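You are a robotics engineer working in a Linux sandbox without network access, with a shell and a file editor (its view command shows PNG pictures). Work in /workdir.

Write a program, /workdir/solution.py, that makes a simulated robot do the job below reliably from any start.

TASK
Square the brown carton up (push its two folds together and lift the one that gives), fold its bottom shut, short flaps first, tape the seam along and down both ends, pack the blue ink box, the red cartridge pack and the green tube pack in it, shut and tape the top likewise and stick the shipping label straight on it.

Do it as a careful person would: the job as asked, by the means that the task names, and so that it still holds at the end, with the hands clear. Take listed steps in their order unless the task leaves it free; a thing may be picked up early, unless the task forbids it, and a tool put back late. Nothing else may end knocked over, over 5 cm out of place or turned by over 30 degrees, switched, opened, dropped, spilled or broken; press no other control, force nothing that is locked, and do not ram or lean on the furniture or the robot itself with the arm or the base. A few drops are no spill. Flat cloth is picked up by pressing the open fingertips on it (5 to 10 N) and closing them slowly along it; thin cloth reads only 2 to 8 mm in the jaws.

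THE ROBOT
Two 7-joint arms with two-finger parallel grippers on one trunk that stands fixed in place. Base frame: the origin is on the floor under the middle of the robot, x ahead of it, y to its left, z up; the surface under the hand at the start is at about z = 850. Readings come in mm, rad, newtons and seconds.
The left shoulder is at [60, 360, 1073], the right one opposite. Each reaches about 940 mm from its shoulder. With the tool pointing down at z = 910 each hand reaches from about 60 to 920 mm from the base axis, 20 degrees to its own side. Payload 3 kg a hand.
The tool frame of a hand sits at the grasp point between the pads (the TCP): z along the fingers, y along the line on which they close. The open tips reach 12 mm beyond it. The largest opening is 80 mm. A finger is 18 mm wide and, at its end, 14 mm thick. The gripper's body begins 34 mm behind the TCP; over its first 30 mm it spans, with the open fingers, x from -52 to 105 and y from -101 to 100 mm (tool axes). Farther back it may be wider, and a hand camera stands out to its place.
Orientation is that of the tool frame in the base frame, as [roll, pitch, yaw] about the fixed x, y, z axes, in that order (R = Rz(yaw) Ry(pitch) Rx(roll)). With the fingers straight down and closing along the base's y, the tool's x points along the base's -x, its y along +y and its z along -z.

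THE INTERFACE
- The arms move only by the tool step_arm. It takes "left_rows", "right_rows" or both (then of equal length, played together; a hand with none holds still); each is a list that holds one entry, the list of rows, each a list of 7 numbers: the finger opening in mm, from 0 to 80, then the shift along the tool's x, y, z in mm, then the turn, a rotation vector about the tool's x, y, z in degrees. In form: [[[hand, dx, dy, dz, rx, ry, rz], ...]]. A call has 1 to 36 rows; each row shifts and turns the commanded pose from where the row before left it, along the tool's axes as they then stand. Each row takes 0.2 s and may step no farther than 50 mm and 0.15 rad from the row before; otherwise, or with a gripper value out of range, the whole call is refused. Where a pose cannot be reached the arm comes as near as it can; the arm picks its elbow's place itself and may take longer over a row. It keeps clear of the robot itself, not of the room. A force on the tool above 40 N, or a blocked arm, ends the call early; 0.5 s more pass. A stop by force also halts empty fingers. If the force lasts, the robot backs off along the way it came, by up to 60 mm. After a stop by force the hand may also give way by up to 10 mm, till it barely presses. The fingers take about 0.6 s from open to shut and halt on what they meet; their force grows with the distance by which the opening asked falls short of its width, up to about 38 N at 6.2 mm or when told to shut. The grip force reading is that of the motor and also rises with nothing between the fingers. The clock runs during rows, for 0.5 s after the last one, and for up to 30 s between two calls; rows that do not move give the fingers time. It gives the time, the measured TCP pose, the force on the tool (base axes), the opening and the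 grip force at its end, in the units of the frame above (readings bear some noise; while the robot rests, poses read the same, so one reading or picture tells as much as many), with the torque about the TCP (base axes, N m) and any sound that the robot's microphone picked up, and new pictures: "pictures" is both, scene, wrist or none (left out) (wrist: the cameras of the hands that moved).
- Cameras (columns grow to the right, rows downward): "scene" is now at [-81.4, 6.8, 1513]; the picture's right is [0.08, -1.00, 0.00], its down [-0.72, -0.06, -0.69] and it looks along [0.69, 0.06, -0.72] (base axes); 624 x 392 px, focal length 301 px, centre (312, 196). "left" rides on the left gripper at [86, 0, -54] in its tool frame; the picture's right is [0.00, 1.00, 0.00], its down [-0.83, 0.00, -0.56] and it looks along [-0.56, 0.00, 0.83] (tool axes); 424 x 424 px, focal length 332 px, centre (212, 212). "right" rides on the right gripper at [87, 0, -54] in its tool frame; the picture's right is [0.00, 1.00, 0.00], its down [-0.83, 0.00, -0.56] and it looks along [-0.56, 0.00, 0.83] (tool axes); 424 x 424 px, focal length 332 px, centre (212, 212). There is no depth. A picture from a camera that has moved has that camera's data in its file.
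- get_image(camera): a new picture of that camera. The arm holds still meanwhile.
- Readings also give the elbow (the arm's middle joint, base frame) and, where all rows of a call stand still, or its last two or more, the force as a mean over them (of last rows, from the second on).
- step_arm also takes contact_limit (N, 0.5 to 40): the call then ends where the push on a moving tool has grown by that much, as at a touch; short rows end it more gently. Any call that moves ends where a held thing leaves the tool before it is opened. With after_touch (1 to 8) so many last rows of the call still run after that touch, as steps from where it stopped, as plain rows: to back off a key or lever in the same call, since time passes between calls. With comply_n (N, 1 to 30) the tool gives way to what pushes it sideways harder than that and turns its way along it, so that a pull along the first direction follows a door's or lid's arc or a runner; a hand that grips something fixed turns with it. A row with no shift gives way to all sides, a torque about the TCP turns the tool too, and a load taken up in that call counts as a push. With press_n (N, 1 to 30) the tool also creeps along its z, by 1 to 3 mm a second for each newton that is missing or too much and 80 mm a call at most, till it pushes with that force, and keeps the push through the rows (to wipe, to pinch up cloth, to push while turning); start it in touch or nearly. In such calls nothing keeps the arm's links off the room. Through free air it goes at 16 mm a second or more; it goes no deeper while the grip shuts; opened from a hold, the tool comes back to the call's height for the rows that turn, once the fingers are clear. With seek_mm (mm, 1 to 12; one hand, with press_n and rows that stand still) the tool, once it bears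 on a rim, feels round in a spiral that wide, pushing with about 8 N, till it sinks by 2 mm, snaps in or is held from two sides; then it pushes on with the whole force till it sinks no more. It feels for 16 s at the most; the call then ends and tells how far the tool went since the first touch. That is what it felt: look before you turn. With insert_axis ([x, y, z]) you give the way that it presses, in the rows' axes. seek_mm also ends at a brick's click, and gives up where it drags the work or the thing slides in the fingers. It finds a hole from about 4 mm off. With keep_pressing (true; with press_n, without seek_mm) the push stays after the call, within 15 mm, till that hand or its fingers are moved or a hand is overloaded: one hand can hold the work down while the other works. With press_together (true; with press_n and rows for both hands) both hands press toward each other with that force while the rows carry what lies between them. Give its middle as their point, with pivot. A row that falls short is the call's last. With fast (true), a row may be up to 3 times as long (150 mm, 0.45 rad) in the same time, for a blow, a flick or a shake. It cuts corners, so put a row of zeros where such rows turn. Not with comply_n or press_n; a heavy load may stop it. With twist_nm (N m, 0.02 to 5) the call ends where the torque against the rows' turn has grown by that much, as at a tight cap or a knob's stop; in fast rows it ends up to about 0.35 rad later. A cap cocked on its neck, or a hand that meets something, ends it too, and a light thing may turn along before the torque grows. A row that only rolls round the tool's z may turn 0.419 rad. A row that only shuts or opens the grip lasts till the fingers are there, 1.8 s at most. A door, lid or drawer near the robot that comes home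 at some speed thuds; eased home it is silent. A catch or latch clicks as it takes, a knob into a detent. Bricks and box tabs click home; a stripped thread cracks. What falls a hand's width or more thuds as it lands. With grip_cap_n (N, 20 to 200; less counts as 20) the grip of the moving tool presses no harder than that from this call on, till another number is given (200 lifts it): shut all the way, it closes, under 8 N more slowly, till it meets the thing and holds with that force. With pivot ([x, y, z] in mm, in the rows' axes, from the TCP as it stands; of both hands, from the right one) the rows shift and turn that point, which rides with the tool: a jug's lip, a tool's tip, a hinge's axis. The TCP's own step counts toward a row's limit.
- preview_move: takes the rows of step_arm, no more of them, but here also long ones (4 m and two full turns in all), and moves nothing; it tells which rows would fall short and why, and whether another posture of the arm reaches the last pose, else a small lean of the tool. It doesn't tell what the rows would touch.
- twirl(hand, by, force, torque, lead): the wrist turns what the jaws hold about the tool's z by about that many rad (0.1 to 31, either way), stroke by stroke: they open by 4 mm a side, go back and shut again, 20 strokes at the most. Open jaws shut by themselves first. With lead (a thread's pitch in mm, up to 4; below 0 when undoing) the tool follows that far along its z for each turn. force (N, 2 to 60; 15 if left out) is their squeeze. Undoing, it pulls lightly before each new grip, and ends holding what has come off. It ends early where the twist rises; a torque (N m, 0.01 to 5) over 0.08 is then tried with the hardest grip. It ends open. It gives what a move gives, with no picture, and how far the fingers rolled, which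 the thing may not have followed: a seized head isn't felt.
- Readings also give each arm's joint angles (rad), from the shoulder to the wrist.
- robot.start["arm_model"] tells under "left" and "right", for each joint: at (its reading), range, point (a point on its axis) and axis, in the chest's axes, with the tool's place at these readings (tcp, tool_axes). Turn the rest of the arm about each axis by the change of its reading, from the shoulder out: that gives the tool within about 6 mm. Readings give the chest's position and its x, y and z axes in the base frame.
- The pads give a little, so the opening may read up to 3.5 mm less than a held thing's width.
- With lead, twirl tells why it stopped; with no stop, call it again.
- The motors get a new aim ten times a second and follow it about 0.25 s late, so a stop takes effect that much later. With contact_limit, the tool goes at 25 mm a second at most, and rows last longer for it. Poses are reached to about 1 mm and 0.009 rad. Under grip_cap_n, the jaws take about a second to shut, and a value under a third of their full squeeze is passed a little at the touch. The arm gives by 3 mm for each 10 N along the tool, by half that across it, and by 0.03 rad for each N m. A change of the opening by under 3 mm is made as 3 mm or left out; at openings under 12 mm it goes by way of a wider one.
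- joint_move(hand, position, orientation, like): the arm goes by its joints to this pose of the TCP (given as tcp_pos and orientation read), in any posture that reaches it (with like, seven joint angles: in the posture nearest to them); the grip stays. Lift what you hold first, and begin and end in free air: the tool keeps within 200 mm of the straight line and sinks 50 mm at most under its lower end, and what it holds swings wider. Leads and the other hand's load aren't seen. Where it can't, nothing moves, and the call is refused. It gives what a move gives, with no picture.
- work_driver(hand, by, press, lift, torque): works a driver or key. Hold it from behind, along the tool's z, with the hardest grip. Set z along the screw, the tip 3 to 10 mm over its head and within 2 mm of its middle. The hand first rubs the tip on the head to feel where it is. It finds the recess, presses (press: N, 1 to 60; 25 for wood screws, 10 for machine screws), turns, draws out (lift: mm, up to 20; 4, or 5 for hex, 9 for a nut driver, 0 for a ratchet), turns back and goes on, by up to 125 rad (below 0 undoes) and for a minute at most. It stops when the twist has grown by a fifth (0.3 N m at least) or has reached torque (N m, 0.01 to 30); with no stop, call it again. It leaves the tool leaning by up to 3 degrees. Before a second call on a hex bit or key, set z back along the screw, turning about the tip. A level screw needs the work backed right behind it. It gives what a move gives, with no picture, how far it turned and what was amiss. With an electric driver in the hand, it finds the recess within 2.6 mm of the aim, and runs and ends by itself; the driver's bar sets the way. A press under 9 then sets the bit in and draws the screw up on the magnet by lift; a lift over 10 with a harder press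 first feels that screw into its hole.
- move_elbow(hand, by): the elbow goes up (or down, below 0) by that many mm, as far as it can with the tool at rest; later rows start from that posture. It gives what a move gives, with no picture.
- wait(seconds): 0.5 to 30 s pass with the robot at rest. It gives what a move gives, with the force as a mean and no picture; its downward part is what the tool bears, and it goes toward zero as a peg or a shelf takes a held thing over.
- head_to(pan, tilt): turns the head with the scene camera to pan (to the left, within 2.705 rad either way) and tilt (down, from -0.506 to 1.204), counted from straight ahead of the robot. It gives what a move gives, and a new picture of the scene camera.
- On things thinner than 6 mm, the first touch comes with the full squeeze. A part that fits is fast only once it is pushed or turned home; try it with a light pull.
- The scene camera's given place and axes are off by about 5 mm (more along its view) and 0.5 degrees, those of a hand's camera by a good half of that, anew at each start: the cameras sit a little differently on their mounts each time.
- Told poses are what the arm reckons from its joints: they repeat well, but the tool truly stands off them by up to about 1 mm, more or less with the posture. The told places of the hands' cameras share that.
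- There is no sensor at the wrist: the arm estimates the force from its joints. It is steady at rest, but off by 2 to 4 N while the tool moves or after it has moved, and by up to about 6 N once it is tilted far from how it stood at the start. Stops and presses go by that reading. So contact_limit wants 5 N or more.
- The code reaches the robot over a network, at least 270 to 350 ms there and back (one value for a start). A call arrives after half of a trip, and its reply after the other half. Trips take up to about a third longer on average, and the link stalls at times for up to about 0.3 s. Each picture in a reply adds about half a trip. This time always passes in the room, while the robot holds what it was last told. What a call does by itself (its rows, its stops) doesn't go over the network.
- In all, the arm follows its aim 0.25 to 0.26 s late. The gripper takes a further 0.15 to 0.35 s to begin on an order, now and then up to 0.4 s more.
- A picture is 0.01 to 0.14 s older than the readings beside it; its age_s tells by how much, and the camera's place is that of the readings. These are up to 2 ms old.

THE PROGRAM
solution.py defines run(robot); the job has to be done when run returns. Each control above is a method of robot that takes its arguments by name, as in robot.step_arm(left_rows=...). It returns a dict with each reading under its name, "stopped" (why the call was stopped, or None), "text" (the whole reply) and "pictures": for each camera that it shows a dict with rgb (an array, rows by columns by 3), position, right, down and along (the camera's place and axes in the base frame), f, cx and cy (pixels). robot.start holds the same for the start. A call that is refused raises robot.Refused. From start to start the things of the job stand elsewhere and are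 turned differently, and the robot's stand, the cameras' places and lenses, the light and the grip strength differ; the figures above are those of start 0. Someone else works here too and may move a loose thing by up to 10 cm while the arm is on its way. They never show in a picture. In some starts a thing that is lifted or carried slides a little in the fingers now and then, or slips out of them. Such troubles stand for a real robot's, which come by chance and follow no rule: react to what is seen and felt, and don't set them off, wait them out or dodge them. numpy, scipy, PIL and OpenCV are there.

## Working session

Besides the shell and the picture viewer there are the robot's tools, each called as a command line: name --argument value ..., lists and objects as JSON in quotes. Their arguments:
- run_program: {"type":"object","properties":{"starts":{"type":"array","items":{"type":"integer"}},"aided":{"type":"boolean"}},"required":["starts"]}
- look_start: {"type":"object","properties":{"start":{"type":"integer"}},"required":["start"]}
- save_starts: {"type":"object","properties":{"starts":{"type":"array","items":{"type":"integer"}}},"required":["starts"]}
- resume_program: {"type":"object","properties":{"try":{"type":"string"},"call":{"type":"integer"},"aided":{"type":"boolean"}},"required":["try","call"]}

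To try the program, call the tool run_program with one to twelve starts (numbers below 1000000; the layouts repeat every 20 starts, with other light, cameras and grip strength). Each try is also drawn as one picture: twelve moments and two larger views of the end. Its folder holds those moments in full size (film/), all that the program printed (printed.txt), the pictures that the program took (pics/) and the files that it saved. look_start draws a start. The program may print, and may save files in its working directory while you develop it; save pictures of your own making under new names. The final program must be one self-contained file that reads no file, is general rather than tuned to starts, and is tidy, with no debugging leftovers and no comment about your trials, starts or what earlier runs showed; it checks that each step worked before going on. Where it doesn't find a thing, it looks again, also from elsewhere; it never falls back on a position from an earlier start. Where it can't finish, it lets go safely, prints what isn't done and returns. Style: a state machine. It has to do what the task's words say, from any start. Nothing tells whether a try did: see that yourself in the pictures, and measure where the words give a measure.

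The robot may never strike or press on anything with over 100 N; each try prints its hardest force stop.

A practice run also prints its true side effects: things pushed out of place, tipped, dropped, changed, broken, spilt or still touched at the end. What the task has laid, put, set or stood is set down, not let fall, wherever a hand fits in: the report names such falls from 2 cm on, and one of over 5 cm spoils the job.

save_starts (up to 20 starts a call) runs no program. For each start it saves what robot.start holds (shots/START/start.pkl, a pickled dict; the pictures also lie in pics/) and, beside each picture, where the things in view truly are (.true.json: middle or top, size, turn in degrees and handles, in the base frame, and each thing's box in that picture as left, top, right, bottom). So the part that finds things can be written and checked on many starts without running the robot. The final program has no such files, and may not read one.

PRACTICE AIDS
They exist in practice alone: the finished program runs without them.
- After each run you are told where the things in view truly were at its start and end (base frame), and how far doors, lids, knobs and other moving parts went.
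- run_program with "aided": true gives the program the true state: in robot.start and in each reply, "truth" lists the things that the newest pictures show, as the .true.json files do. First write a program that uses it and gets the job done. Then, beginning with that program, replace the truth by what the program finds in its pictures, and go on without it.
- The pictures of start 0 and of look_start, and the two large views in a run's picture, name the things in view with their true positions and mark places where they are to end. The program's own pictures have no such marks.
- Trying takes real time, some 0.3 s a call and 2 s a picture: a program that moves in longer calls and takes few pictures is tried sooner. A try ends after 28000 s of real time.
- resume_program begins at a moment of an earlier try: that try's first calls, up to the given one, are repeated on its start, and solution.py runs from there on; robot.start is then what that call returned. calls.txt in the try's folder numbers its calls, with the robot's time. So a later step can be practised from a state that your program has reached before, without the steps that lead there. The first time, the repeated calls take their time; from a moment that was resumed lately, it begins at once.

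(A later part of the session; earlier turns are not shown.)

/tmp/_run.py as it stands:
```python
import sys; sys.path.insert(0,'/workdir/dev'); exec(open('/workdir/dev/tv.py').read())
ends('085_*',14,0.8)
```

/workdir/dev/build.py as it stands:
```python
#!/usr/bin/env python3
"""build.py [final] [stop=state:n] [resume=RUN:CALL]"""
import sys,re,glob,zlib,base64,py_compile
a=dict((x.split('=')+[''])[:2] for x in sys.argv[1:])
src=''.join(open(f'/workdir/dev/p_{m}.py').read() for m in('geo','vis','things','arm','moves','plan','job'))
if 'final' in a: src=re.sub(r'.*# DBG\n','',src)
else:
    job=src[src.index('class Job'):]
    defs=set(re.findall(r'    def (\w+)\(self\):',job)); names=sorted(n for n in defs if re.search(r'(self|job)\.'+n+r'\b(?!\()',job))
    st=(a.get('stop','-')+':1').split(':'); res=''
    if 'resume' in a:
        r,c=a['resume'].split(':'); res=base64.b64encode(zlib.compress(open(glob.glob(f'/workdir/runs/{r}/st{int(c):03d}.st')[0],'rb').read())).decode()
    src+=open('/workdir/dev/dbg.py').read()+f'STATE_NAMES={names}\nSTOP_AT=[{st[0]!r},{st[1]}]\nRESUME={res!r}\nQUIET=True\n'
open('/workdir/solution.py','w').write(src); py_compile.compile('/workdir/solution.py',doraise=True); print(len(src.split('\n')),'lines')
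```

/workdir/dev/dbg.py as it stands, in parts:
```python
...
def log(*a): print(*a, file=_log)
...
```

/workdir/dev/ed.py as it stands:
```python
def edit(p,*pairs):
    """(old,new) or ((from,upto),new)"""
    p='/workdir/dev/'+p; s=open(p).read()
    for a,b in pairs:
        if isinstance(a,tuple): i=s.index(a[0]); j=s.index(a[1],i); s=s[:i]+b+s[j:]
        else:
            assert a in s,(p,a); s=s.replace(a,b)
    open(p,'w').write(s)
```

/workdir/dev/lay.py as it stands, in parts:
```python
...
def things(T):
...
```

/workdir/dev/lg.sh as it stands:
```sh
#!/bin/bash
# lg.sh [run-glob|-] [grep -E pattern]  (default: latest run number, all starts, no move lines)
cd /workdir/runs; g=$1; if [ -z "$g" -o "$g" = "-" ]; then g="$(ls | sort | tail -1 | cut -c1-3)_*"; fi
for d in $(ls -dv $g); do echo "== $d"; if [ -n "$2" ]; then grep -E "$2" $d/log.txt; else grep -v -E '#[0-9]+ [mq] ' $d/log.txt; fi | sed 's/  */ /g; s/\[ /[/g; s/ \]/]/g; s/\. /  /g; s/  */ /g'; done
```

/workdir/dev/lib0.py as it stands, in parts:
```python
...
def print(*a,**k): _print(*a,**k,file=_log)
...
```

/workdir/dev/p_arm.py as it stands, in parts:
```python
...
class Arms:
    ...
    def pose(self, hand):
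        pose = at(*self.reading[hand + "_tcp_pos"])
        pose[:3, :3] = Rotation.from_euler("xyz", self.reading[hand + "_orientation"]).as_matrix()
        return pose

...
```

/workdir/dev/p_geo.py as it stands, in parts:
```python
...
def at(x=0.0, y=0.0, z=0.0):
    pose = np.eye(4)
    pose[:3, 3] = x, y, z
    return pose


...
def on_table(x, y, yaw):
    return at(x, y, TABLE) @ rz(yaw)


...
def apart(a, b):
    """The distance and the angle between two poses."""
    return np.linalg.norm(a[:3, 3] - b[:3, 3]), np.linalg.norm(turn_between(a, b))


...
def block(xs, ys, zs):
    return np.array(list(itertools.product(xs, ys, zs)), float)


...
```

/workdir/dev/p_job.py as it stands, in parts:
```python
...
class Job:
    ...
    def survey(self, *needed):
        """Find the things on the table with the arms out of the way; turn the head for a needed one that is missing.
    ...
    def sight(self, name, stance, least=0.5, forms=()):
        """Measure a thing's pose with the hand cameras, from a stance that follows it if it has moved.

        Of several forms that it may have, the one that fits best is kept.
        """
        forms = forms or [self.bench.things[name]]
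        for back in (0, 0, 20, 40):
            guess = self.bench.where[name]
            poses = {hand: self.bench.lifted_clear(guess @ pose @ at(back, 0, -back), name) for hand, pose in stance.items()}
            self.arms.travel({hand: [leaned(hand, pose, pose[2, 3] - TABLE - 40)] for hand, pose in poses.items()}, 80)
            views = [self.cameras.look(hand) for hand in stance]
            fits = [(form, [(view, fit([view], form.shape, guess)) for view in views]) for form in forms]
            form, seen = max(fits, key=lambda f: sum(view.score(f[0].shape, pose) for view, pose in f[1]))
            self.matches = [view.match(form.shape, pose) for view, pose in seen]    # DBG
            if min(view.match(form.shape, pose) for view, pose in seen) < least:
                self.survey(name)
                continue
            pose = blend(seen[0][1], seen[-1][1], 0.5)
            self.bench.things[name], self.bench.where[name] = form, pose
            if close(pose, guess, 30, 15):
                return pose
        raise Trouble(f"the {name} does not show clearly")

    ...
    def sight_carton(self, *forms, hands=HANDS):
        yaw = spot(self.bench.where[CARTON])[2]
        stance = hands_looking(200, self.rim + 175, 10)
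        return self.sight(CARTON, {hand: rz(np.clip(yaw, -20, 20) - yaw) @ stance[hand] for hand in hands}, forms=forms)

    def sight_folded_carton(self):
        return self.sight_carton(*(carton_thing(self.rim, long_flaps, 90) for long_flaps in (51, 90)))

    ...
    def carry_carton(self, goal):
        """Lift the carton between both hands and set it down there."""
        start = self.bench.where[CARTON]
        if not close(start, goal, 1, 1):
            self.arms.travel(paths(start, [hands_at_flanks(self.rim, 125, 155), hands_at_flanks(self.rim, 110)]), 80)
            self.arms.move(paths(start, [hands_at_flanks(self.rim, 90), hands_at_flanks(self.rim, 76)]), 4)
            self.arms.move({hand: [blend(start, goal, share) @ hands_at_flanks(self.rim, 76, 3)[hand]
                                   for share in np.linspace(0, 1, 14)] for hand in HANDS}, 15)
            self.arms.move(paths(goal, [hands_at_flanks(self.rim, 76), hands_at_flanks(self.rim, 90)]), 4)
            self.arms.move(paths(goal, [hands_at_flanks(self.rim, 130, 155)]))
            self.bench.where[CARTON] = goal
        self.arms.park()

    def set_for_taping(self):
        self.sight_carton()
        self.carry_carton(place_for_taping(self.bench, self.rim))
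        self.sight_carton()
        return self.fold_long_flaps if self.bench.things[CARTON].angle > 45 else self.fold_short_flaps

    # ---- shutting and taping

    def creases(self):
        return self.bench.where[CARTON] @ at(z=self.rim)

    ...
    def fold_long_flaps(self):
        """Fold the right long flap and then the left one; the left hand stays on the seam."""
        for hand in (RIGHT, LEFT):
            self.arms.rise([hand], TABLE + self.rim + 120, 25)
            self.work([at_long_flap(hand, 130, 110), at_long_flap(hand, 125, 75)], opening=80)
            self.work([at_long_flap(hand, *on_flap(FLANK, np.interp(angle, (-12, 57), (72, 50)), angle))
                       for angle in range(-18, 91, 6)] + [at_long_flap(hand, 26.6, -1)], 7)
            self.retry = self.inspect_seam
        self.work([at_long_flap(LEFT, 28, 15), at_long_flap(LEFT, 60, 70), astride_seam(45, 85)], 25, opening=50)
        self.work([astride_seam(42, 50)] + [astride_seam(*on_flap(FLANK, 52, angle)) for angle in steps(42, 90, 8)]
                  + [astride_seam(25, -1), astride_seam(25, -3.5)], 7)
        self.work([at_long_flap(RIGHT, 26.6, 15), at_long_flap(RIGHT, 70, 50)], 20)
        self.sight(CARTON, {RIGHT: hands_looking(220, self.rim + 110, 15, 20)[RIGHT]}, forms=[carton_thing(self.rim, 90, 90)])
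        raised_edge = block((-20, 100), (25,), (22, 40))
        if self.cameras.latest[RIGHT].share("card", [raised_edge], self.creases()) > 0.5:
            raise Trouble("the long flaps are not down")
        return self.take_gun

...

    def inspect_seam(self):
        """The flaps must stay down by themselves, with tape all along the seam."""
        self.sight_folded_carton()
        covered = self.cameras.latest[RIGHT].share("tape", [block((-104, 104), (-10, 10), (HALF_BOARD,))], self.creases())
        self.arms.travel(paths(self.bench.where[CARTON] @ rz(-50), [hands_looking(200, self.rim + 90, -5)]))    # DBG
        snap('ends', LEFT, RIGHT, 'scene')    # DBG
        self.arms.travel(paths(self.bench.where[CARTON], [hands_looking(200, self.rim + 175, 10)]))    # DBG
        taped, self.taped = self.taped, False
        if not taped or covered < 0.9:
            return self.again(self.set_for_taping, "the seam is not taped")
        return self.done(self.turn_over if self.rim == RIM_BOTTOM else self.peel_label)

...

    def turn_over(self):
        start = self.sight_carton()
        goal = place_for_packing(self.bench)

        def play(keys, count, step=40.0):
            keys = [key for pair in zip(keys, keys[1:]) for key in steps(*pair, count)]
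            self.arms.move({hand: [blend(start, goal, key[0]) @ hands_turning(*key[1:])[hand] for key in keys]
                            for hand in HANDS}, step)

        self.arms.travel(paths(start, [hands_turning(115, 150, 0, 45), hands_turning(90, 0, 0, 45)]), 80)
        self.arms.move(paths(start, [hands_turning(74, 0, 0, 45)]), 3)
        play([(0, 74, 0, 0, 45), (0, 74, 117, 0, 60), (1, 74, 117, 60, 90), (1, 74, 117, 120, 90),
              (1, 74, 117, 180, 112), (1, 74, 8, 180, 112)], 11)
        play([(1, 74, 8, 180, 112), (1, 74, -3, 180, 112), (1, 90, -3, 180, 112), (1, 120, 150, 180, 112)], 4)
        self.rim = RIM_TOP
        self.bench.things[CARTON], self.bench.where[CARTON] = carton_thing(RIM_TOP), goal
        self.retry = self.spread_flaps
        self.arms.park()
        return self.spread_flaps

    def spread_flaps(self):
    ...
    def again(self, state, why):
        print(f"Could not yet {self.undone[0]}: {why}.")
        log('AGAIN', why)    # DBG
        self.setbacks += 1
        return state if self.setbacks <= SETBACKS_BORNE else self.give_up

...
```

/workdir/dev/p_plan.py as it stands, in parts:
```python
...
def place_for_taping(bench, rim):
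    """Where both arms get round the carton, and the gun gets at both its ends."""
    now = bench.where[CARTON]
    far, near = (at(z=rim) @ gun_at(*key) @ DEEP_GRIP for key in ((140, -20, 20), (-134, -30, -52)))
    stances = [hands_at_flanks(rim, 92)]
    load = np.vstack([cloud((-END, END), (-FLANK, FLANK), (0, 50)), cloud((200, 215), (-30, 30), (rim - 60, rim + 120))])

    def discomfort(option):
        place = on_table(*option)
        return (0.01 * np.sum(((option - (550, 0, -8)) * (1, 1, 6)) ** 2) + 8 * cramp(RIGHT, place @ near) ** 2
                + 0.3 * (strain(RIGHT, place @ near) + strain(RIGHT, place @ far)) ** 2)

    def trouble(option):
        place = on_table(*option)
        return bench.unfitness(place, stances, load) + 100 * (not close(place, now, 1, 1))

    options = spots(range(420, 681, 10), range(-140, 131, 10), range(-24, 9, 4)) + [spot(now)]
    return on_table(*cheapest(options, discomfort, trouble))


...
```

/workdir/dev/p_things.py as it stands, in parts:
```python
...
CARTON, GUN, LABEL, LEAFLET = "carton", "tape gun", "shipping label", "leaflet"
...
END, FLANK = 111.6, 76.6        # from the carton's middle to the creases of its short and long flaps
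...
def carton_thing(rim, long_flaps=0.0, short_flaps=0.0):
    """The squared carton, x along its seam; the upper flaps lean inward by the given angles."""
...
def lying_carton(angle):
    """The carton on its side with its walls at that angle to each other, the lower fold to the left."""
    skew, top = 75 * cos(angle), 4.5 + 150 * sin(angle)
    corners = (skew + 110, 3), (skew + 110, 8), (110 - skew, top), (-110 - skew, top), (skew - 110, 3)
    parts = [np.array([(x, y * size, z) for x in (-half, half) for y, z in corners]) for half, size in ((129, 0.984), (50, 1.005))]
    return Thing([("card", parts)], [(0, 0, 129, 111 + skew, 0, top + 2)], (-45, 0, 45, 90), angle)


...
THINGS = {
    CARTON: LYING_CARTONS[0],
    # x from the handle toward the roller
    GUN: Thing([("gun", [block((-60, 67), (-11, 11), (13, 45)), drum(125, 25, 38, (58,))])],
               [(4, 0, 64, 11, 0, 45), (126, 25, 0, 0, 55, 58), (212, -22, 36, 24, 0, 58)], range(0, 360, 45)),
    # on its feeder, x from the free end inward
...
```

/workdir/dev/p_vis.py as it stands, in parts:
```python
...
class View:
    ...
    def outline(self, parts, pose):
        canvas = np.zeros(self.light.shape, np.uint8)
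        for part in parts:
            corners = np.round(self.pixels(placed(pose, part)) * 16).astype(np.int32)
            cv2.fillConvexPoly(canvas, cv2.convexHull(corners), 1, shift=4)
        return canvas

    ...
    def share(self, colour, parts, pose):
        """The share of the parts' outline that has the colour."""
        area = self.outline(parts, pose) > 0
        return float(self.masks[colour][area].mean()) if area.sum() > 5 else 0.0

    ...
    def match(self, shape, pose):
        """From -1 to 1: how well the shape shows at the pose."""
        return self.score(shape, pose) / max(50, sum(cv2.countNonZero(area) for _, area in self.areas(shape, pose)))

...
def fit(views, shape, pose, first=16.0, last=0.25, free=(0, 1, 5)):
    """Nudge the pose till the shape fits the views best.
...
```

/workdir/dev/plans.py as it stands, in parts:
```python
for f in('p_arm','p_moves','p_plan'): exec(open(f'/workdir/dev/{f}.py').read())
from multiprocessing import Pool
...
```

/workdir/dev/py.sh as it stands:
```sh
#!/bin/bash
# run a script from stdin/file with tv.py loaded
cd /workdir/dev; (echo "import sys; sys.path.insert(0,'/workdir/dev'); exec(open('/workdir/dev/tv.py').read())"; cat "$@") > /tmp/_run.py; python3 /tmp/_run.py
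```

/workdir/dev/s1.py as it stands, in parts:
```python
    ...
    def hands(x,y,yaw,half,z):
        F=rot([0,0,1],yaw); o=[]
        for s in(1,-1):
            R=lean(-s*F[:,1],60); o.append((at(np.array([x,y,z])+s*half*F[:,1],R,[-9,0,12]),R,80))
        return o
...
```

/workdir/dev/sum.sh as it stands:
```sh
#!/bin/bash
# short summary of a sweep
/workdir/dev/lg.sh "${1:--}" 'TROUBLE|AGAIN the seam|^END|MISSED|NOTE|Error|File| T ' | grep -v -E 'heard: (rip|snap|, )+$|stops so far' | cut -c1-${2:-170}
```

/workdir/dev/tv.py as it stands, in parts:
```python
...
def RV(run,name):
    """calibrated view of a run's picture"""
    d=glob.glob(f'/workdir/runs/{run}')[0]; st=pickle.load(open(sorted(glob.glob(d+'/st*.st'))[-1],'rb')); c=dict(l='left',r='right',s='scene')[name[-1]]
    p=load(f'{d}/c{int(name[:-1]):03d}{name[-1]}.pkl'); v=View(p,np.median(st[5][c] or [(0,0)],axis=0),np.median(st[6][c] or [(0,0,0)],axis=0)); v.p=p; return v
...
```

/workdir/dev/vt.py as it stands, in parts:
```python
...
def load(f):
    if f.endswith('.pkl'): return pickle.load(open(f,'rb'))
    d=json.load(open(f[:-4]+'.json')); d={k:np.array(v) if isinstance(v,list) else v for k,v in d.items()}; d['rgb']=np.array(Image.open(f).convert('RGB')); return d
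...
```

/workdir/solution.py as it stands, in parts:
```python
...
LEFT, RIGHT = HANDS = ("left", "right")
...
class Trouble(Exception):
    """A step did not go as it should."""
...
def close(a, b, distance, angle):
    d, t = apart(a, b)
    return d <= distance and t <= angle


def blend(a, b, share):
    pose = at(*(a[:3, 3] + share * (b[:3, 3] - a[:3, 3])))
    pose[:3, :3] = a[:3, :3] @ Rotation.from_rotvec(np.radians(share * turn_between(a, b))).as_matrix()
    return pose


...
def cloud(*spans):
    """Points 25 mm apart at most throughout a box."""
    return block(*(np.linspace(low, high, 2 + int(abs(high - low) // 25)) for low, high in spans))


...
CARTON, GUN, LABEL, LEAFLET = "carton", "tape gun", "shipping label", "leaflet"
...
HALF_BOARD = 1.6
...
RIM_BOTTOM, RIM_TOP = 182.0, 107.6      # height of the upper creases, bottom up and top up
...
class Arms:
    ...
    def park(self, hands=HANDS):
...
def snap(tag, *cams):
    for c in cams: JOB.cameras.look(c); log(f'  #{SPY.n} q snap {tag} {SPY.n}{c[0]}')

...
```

resume_program --try "085_start58" --call 319 --aided true

```text
start 58: the program ran to its end; ended at 1322 s after 192 calls; force stops 0; side effects: none; picture: runs/087_start58/film.png
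truly, at the start (base frame, mm): brown carton middle [467.0, 3.0, 852.0], turned -107.0 degrees; blue ink box middle [388.0, 279.0, 872.0], turned -93.0 degrees; brown carton inside top [422.0, 17.0, 928.0], turned -107.0 degrees; red cartridge pack middle [558.0, 190.0, 867.0], turned 5.0 degrees; green tube pack middle [664.0, 303.0, 863.0], turned 66.0 degrees; shipping label middle [571.0, -568.0, 925.0], turned -100.0 degrees; brown carton back top flap middle [511.0, -167.0, 861.0], turned to 0.0 degrees (shut 90.0, open 0.0); brown carton back wall middle [423.0, -140.0, 861.0], turned to 178.0 degrees (shut 90.0, open 0.0); brown carton front top flap middle [555.0, -24.0, 852.0], turned to 0.0 degrees (shut 90.0, open 0.0); brown carton left top flap middle [561.0, 11.0, 858.0], turned to 0.0 degrees (shut 90.0, open 0.0); brown carton left wall middle [477.0, 36.0, 858.0], turned to 2.0 degrees (shut 90.0, open 0.0); brown carton back bottom flap middle [336.0, -114.0, 861.0], turned to 0.0 degrees (shut 90.0, open 0.0); red tape gun middle [593.0, -380.0, 879.0], turned -13.0 degrees; brown carton front bottom flap middle [380.0, 30.0, 852.0], turned to 0.0 degrees (shut 90.0, open 0.0); brown carton left bottom flap middle [394.0, 62.0, 858.0], turned to 0.0 degrees (shut 90.0, open 0.0); carton leaflet middle [845.0, -17.0, 983.0], turned -95.0 degrees
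truly, at the end (base frame, mm): brown carton middle [516.0, 147.0, 905.0], turned -4.0 degrees; shipping label middle [571.0, -568.0, 925.0], turned -100.0 degrees; brown carton back top flap middle [513.0, 32.0, 958.0], turned to 90.0 degrees (shut 90.0, open 0.0); brown carton front top flap middle [514.0, 109.0, 958.0], turned to 90.3 degrees (shut 90.0, open 0.0); brown carton back wall middle [511.0, -6.0, 905.0], turned to 91.9 degrees (shut 90.0, open 0.0); brown carton left top flap middle [440.0, 77.0, 954.0], turned to 89.9 degrees (shut 90.0, open 0.0); brown carton right top flap middle [587.0, 65.0, 954.0], turned to 89.9 degrees (shut 90.0, open 0.0); brown carton right wall middle [625.0, 63.0, 905.0], turned to 88.1 degrees (shut 90.0, open 0.0); brown carton left wall middle [402.0, 78.0, 905.0], turned to 88.1 degrees (shut 90.0, open 0.0); brown carton back bottom flap middle [513.0, 32.0, 852.0], turned to 90.0 degrees (shut 90.0, open 0.0); red tape gun middle [595.0, -380.0, 879.0], turned -13.0 degrees; carton leaflet middle [891.0, -34.0, 983.0], turned -94.0 degrees
truly, parts that move: brown carton back top flap turns from 90 (shut) to 0 (open) degrees: 0 at the start, -71.5 to 90.3 on the way, 90 at the end; brown carton back wall turns from 90 (shut) to 0 (open) degrees: 178 at the start, 53.1 to 178 on the way, 91.9 at the end; brown carton front top flap turns from 90 (shut) to 0 (open) degrees: 0 at the start, -71 to 90.3 on the way, 90.3 at the end; brown carton left top flap turns from 90 (shut) to 0 (open) degrees: 0 at the start, -3.1 to 102.3 on the way, 89.9 at the end; brown carton left wall turns from 90 (shut) to 0 (open) degrees: 2 at the start, 2 to 126.9 on the way, 88.1 at the end; brown carton back bottom flap turns from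 90 (shut) to 0 (open) degrees: 0 at the start, 0 to 90.3 on the way, 90 at the end; brown carton front bottom flap turns from 90 (shut) to 0 (open) degrees: 0 at the start, 0 to 90.3 on the way, 90 at the end; brown carton left bottom flap turns from 90 (shut) to 0 (open) degrees: 0 at the start, 0 to 90 on the way, 89.7 at the end
Could not yet shut and tape its top: the tape gun did not lie ready.
Could not yet shut and tape its top: the tape gun did not lie ready.
Could not yet shut and tape its top: the seam is not taped.
```

```bash
cd /workdir; dev/sum.sh - 150 | head -20; cat > /tmp/a.py <<'E'
import sys
for d in sorted(glob.glob('/workdir/runs/087_*')+glob.glob('/workdir/runs/085_*')):
    last=None; o=[]
    for f in sorted(glob.glob(d+'/c*.pkl')):
        T={t['name']:t for t in load(f)['truth'] or []}.get('carton leaflet')
        if T:
            c=np.r_[T['centre'][:2],T['yaw']]
            if last is None or np.abs(c-last).max()>2: o.append((f[-8:-4],c.round().astype(int).tolist())); last=c
    print(d[-11:],o)
E
cp /tmp/a.py dev/leaf.py; dev/py.sh /tmp/a.py
```

```text
== 087_start58
 NOTE tumbled 337 [846.3 67.3 998.6] [-0.8 0.2 -0.6] [-0.2 -1 -0.1] [[847.0, 66.0, 1005.0]]
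 NOTE grip 4 [761.4 85.9 931.1] [0.2 0 -1.] -88 1077 667
 NOTE touch [766.9 87.3 965.9] [0.5 0.4 -0.8] -102 [95, 679, 1838, 0, 0]
 NOTE tumbled 368 [847.3 66.9 998.5] [-0.8 0.2 -0.6] [-0.2 -1 -0.1] [[847.0, 66.0, 1005.0]]
 NOTE grip 4 [753.7 86.9 929.7] [0.4 -0 -0.9] -92 113 180
 NOTE tumbled 402 [622.7 -330.4 874.8] [-0.6 0.8 -0.] [-0 0 1.] [[624.0, -333.0, 879.0]]
AGAIN the seam is not taped
 NOTE gun 44.9 [59.1 2.7 0.5] [0 0 -1.2]
 NOTE gun 45.2 [58 3.3 0.4] [0.1 0 5.5]
 NOTE slid -2 0.91
 NOTE heard [118 -44.][118 -14.][98 10.5][-120 -17.][-120 -44.] 13 0
END #511 t1322
085_start44 [('149l', [940, 198, -45])]
085_start50 [('120l', [781, -20, -91])]
085_start53 [('268l', [1039, -14, -86])]
085_start55 [('018l', [816, -165, -91]), ('418l', [835, -163, -94])]
085_start56 [('172l', [779, -44, -95])]
085_start57 [('210r', [818, -46, -90])]
085_start58 [('008l', [845, -17, -95]), ('313s', [891, -34, -94])]
085_start60 [('144l', [922, 191, -40])]
085_start63 [('208l', [919, -20, -90])]
087_start58 [('321l', [891, -34, -94])]
```

```bash
cd /workdir; sed -i "s#glob.glob('/workdir/runs/087_\*')+glob.glob('/workdir/runs/085_\*')#glob.glob('/workdir/runs/0[5-8]*_start55')#" /tmp/a.py; dev/py.sh /tmp/a.py; cat > /tmp/a.py <<'E'
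import re
from multiprocessing import Pool
def one(d):
    run=d.split('/')[-1]; dis=[]; short=[]; up=[]; inner=[]
    for l in open(d+'/log.txt'):
        if re.match('[A-Z_]+ #',l): st=l.split()[0]
        m=re.search(r'#(\d+) sight carton \[(.*?)\].*fit \[(.*?)\] (\S+)',l)
        if m:
            n=int(m[1]); pose=on_table(*map(float,m[2].split())); ang=float(m[4]); k=len(m[3].split())
            r=RV(run,f'{n}r'); rim=r.p['rim']; cr=pose@at(z=rim)
            th=lying_carton(ang) if st in('MAKE_ROOM','SQUARE_UP') else carton_thing(rim,ang,90 if ang>45 else 0)
            f=lambda: [round(100*r.share('card',[block((e*END,),(-40,40),(40,70))],cr)) for e in(-1,1)]
            if st=='FOLD_LONG_FLAPS': short.append(f())
            if st=='SET_FOR_TAPING' and ang<45: up.append(min(f()))
            if st in('SPREAD_FLAPS','SET_FOR_TAPING') and ang==0: inner.append(round(100*r.share('tape',[block((-104,104),(-10,10),(76,))],cr)))
            if k==2: dis.append(apart(*(fit([v],th.shape,pose,8,1) for v in(r,RV(run,f'{n-1}l')))))
    return run,np.max(dis,axis=0).round(),short,min(up),max(inner)
ds={}
for d in sorted(glob.glob('/workdir/runs/0[5-8]*')):
    if d.split('/')[-1]>='057' and os.path.exists(d+'/log.txt') and 'LOOK_AROUND' in open(d+'/log.txt').read() and open(d+'/log.txt').read().count('sight carton')>12: ds[d.split('start')[-1]]=d
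for o in Pool(2).map(one,ds.values()): print(*o)
E
time dev/py.sh /tmp/a.py
```

```text
057_start55 [('018l', [816, -165, -91])]
058_start55 [('177l', [816, -165, -91]), ('289r', [836, -162, -94])]
079_start55 [('018l', [816, -165, -91]), ('183r', [822, -164, -89])]
082_start55 [('018l', [816, -165, -91]), ('099r', [819, -165, -90]), ('473l', [838, -162, -94]), ('537r', [843, -163, -93]), ('540r', [864, -146, -90]), ('542r', [864, -156, -90]), ('550l', [854, -156, -90]), ('601s', [875, -178, -90])]
085_start55 [('018l', [816, -165, -91]), ('418l', [835, -163, -94])]
079_start40 [6. 1.] [[0, 5], [0, 7], [0, 8]] 96 0
058_start52 [10.  2.] [[0, 0], [0, 0]] 98 0
058_start47 [6. 2.] [[0, 0], [0, 0]] 96 0
085_start53 [6. 1.] [[0, 0], [0, 0]] 80 1
058_start54 [4. 1.] [[0, 0], [0, 0]] 90 2
085_start55 [8. 4.] [[0, 0], [0, 0], [0, 0]] 81 0
085_start56 [7. 2.] [[0, 0]] 95 0
065_start42 [9. 2.] [[0, 0], [0, 0]] 89 0
065_start43 [7. 2.] [[0, 0], [0, 0]] 87 0
065_start48 [10.  3.] [[0, 0], [0, 0]] 83 0
065_start51 [5. 2.] [[0, 0], [0, 0]] 64 0
085_start57 [8. 3.] [[0, 0], [0, 0]] 61 0
065_start59 [6. 2.] [[0, 0], [0, 0]] 83 0
079_start41 [9. 1.] [[0, 0], [0, 0]] 43 0
085_start44 [7. 1.] [[0, 4], [0, 24], [0, 16]] 62 0
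078_start45 [6. 2.] [[0, 0], [0, 0]] 99 0
082_start46 [5. 2.] [[0, 0], [0, 0], [0, 0], [0, 0], [0, 0]] 77 0
085_start58 [10.  3.] [[0, 0], [0, 0]] 85 0
085_start50 [9. 1.] [[0, 0], [0, 0], [0, 0], [0, 0]] 56 0
085_start63 [10.  1.] [[0, 0], [0, 0]] 72 0
085_start60 [14.  4.] [[0, 20], [0, 21]] 53 0
real	0m27.034s
user	0m48.202s
sys	0m0.915s
```

```bash
cd /workdir; grep -E "^[A-Z_]+ #" runs/058_start55/log.txt | awk '{printf "%s%s ",tolower($1),$2}'; echo; cat > /tmp/a.py <<'E'
run='058_start55'; sh=THINGS[LEAFLET].shape
def P(x,y,a): return on_table(x,y,a+90)@at(-67.4)
a,b=P(816,-165,-91),P(836,-162,-94); o=[]
for f in sorted(glob.glob(f'/workdir/runs/{run}/c*.pkl')):
    n=f[-8:-4]
    if 170<int(n[:3])<300:
        v=RV(run,n); A,B=v.outline(sh[0][1],a)>0,v.outline(sh[0][1],b)>0; w=v.masks['white']
        if (A&~B).sum()>300: o.append((n,round(100*w[A&~B].mean())))
print(o)
E
dev/py.sh /tmp/a.py
```

```text
look_around#0 make_room#6 square_up#26 set_for_taping#38 fold_short_flaps#46 fold_long_flaps#55 take_gun#66 tape#77 return_gun#107 inspect_seam#117 turn_over#125 spread_flaps#137 take_pack#150 stow_pack#156 look_inside#173 take_pack#175 stow_pack#181 look_inside#190 take_pack#192 stow_pack#198 look_inside#207 raise_flaps#209 set_for_taping#217 fold_short_flaps#225 fold_long_flaps#236 take_gun#247 tape#258 return_gun#287 inspect_seam#297 peel_label#305 stick_label#320 press_label#327 end#337 
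[('175l', 42), ('192l', 39), ('209l', 49), ('213l', 50), ('219l', 49), ('231l', 39), ('232r', 91), ('247r', 93), ('251r', 61), ('257r', 70), ('258r', 70), ('289r', 54), ('290r', 55), ('299l', 97)]
```

```bash
cd /workdir; python3 - <<'E'
import sys; sys.path.insert(0,'/workdir/dev')
from ed import edit
edit('p_plan.py',("cloud((200, 215), (-30, 30), (rim - 60, rim + 120))","cloud((200, 215), (-110, 30), (rim - 60, rim + 120))"))
edit('p_job.py',
('''            if min(view.match(form.shape, pose) for view, pose in seen) < least:
                self.survey(name)
                continue
            pose = blend(seen[0][1], seen[-1][1], 0.5)
            self.bench.things[name], self.bench.where[name] = form, pose
            if close(pose, guess, 30, 15):
''','''            if min(view.match(form.shape, pose) for view, pose in seen) < least:
                self.survey(name)
                continue
            one, other = seen[0][1], seen[-1][1]
            pose = blend(one, other, 0.5)
            self.bench.things[name], self.bench.where[name] = form, pose
            if close(pose, guess, 30, 15) and close(one, other, 28, 10):
'''),
('''        raised_edge = block((-20, 100), (25,), (22, 40))
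        if self.cameras.latest[RIGHT].share("card", [raised_edge], self.creases()) > 0.5:
            raise Trouble("the long flaps are not down")
''','''        raised_flaps = [block((-20, 100), (25,), (22, 40))] + [block((end,), (-40, 40), (40, 70)) for end in (-END, END)]
        if max(self.cameras.latest[RIGHT].share("card", [flap], self.creases()) for flap in raised_flaps) > 0.6:
            raise Trouble("the flaps are not all down")
'''),
('''    def inspect_seam(self):
        """The flaps must stay down by themselves, with tape all along the seam."""
        self.sight_folded_carton()
        covered = self.cameras.latest[RIGHT].share("tape", [block((-104, 104), (-10, 10), (HALF_BOARD,))], self.creases())
''','''    def seam_shows_tape(self):
        return self.cameras.latest[RIGHT].share("tape", [block((-104, 104), (-10, 10), (HALF_BOARD,))], self.creases()) > 0.9

    def inspect_seam(self):
        """The flaps must stay down by themselves, with tape all along the seam."""
        self.sight_folded_carton()
        taped, self.taped = self.taped and self.seam_shows_tape(), False
'''),
('''        taped, self.taped = self.taped, False
        if not taped or covered < 0.9:
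''','''        if not taped:
'''),
('''    def turn_over(self):
        start = self.sight_carton()
''','''    def turn_over(self):
        """Turn the carton end over end between both hands."""
        self.retry = self.see_top_up
        start = self.sight_carton()
'''),
('''        self.rim = RIM_TOP
        self.bench.things[CARTON], self.bench.where[CARTON] = carton_thing(RIM_TOP), goal
        self.retry = self.spread_flaps
        self.arms.park()
        return self.spread_flaps
''','''        self.bench.where[CARTON] = goal
        self.arms.park()
        return self.see_top_up

    def see_top_up(self):
        self.sight_carton()
        if self.seam_shows_tape():
            return self.again(self.turn_over, "the carton is still bottom up")
        self.rim, self.bench.things[CARTON] = RIM_TOP, carton_thing(RIM_TOP)
        self.retry = self.spread_flaps
        return self.spread_flaps
'''))
E
cp /tmp/plans_new.txt /tmp/plans_old.txt; (dev/py.sh /workdir/dev/plans.py > /tmp/plans_new.txt 2>&1); diff /tmp/plans_old.txt /tmp/plans_new.txt | sed 's/  */ /g; s/\. / /g' | cut -c1-200
dev/build.py final; python3 -m pyflakes solution.py 2>&1 | head; python3 - <<'E'
import re,ast
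s=open('/workdir/solution.py').read()
names=set(re.findall(r'def (\w+)',s))|set(re.findall(r'\b([A-Z][A-Z_]{2,})\b',s))
print([n for n in names if len(re.findall(r'\b'+n+r'\b',s))<2], max(map(len,s.splitlines())), [w for w in('log(','snap(','DBG','open(','truth') if re.search(r'(?<![\w.])'+re.escape(w),s)])
E
```

```text
1c1
< 0 7 sq[534 -66 41] st[530 -30 58]723 tb[570 0 -8] 298/0 283/0 pk[640 30 -5]658 tt[570 10 -8] 301/0 292/0
---
> 0 7 sq[534 -66 41] st[530 -30 58]723 tb[570 0 -8] 298/0 283/0 pk[640 30 -5]658 tt[560 20 -8] 301/0 292/0
16,17c16,17
< 15 7 sq[456 -76 -8] st[500 -50 43]623 tb[520 10 -12] 277/3 267/8 pk[500 -80 -15]623 tt[520 100 0] 323/0 314/0
< 16 7 sq[460 32 27] st[470 20 28]520 tb[480 60 -4] 277/0 265/4 pk[460 -50 -10]585 tt[460 110 0] 298/1 292/3
---
> 15 7 sq[456 -76 -8] st[500 -50 43]623 tb[520 10 -12] 277/3 267/8 pk[500 -80 -15]623 tt[490 80 -4] 296/1 290/3
> 16 7 sq[460 32 27] st[470 20 28]520 tb[480 60 -4] 277/0 265/4 pk[460 -50 -10]585 tt[450 110 0] 293/3 288/5
1745 lines
python3.13: No module named pyflakes
['TCP', 'MORPH_CLOSE', 'CC_STAT_AREA', 'CHAIN_APPROX_SIMPLE', 'INTER_CUBIC', 'RETR_EXTERNAL'] 138 ['log(']
```

```bash
cd /workdir; cp solution.py keep/final_088.py; python3 -c "import solution"
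```

```text
(no output)
```

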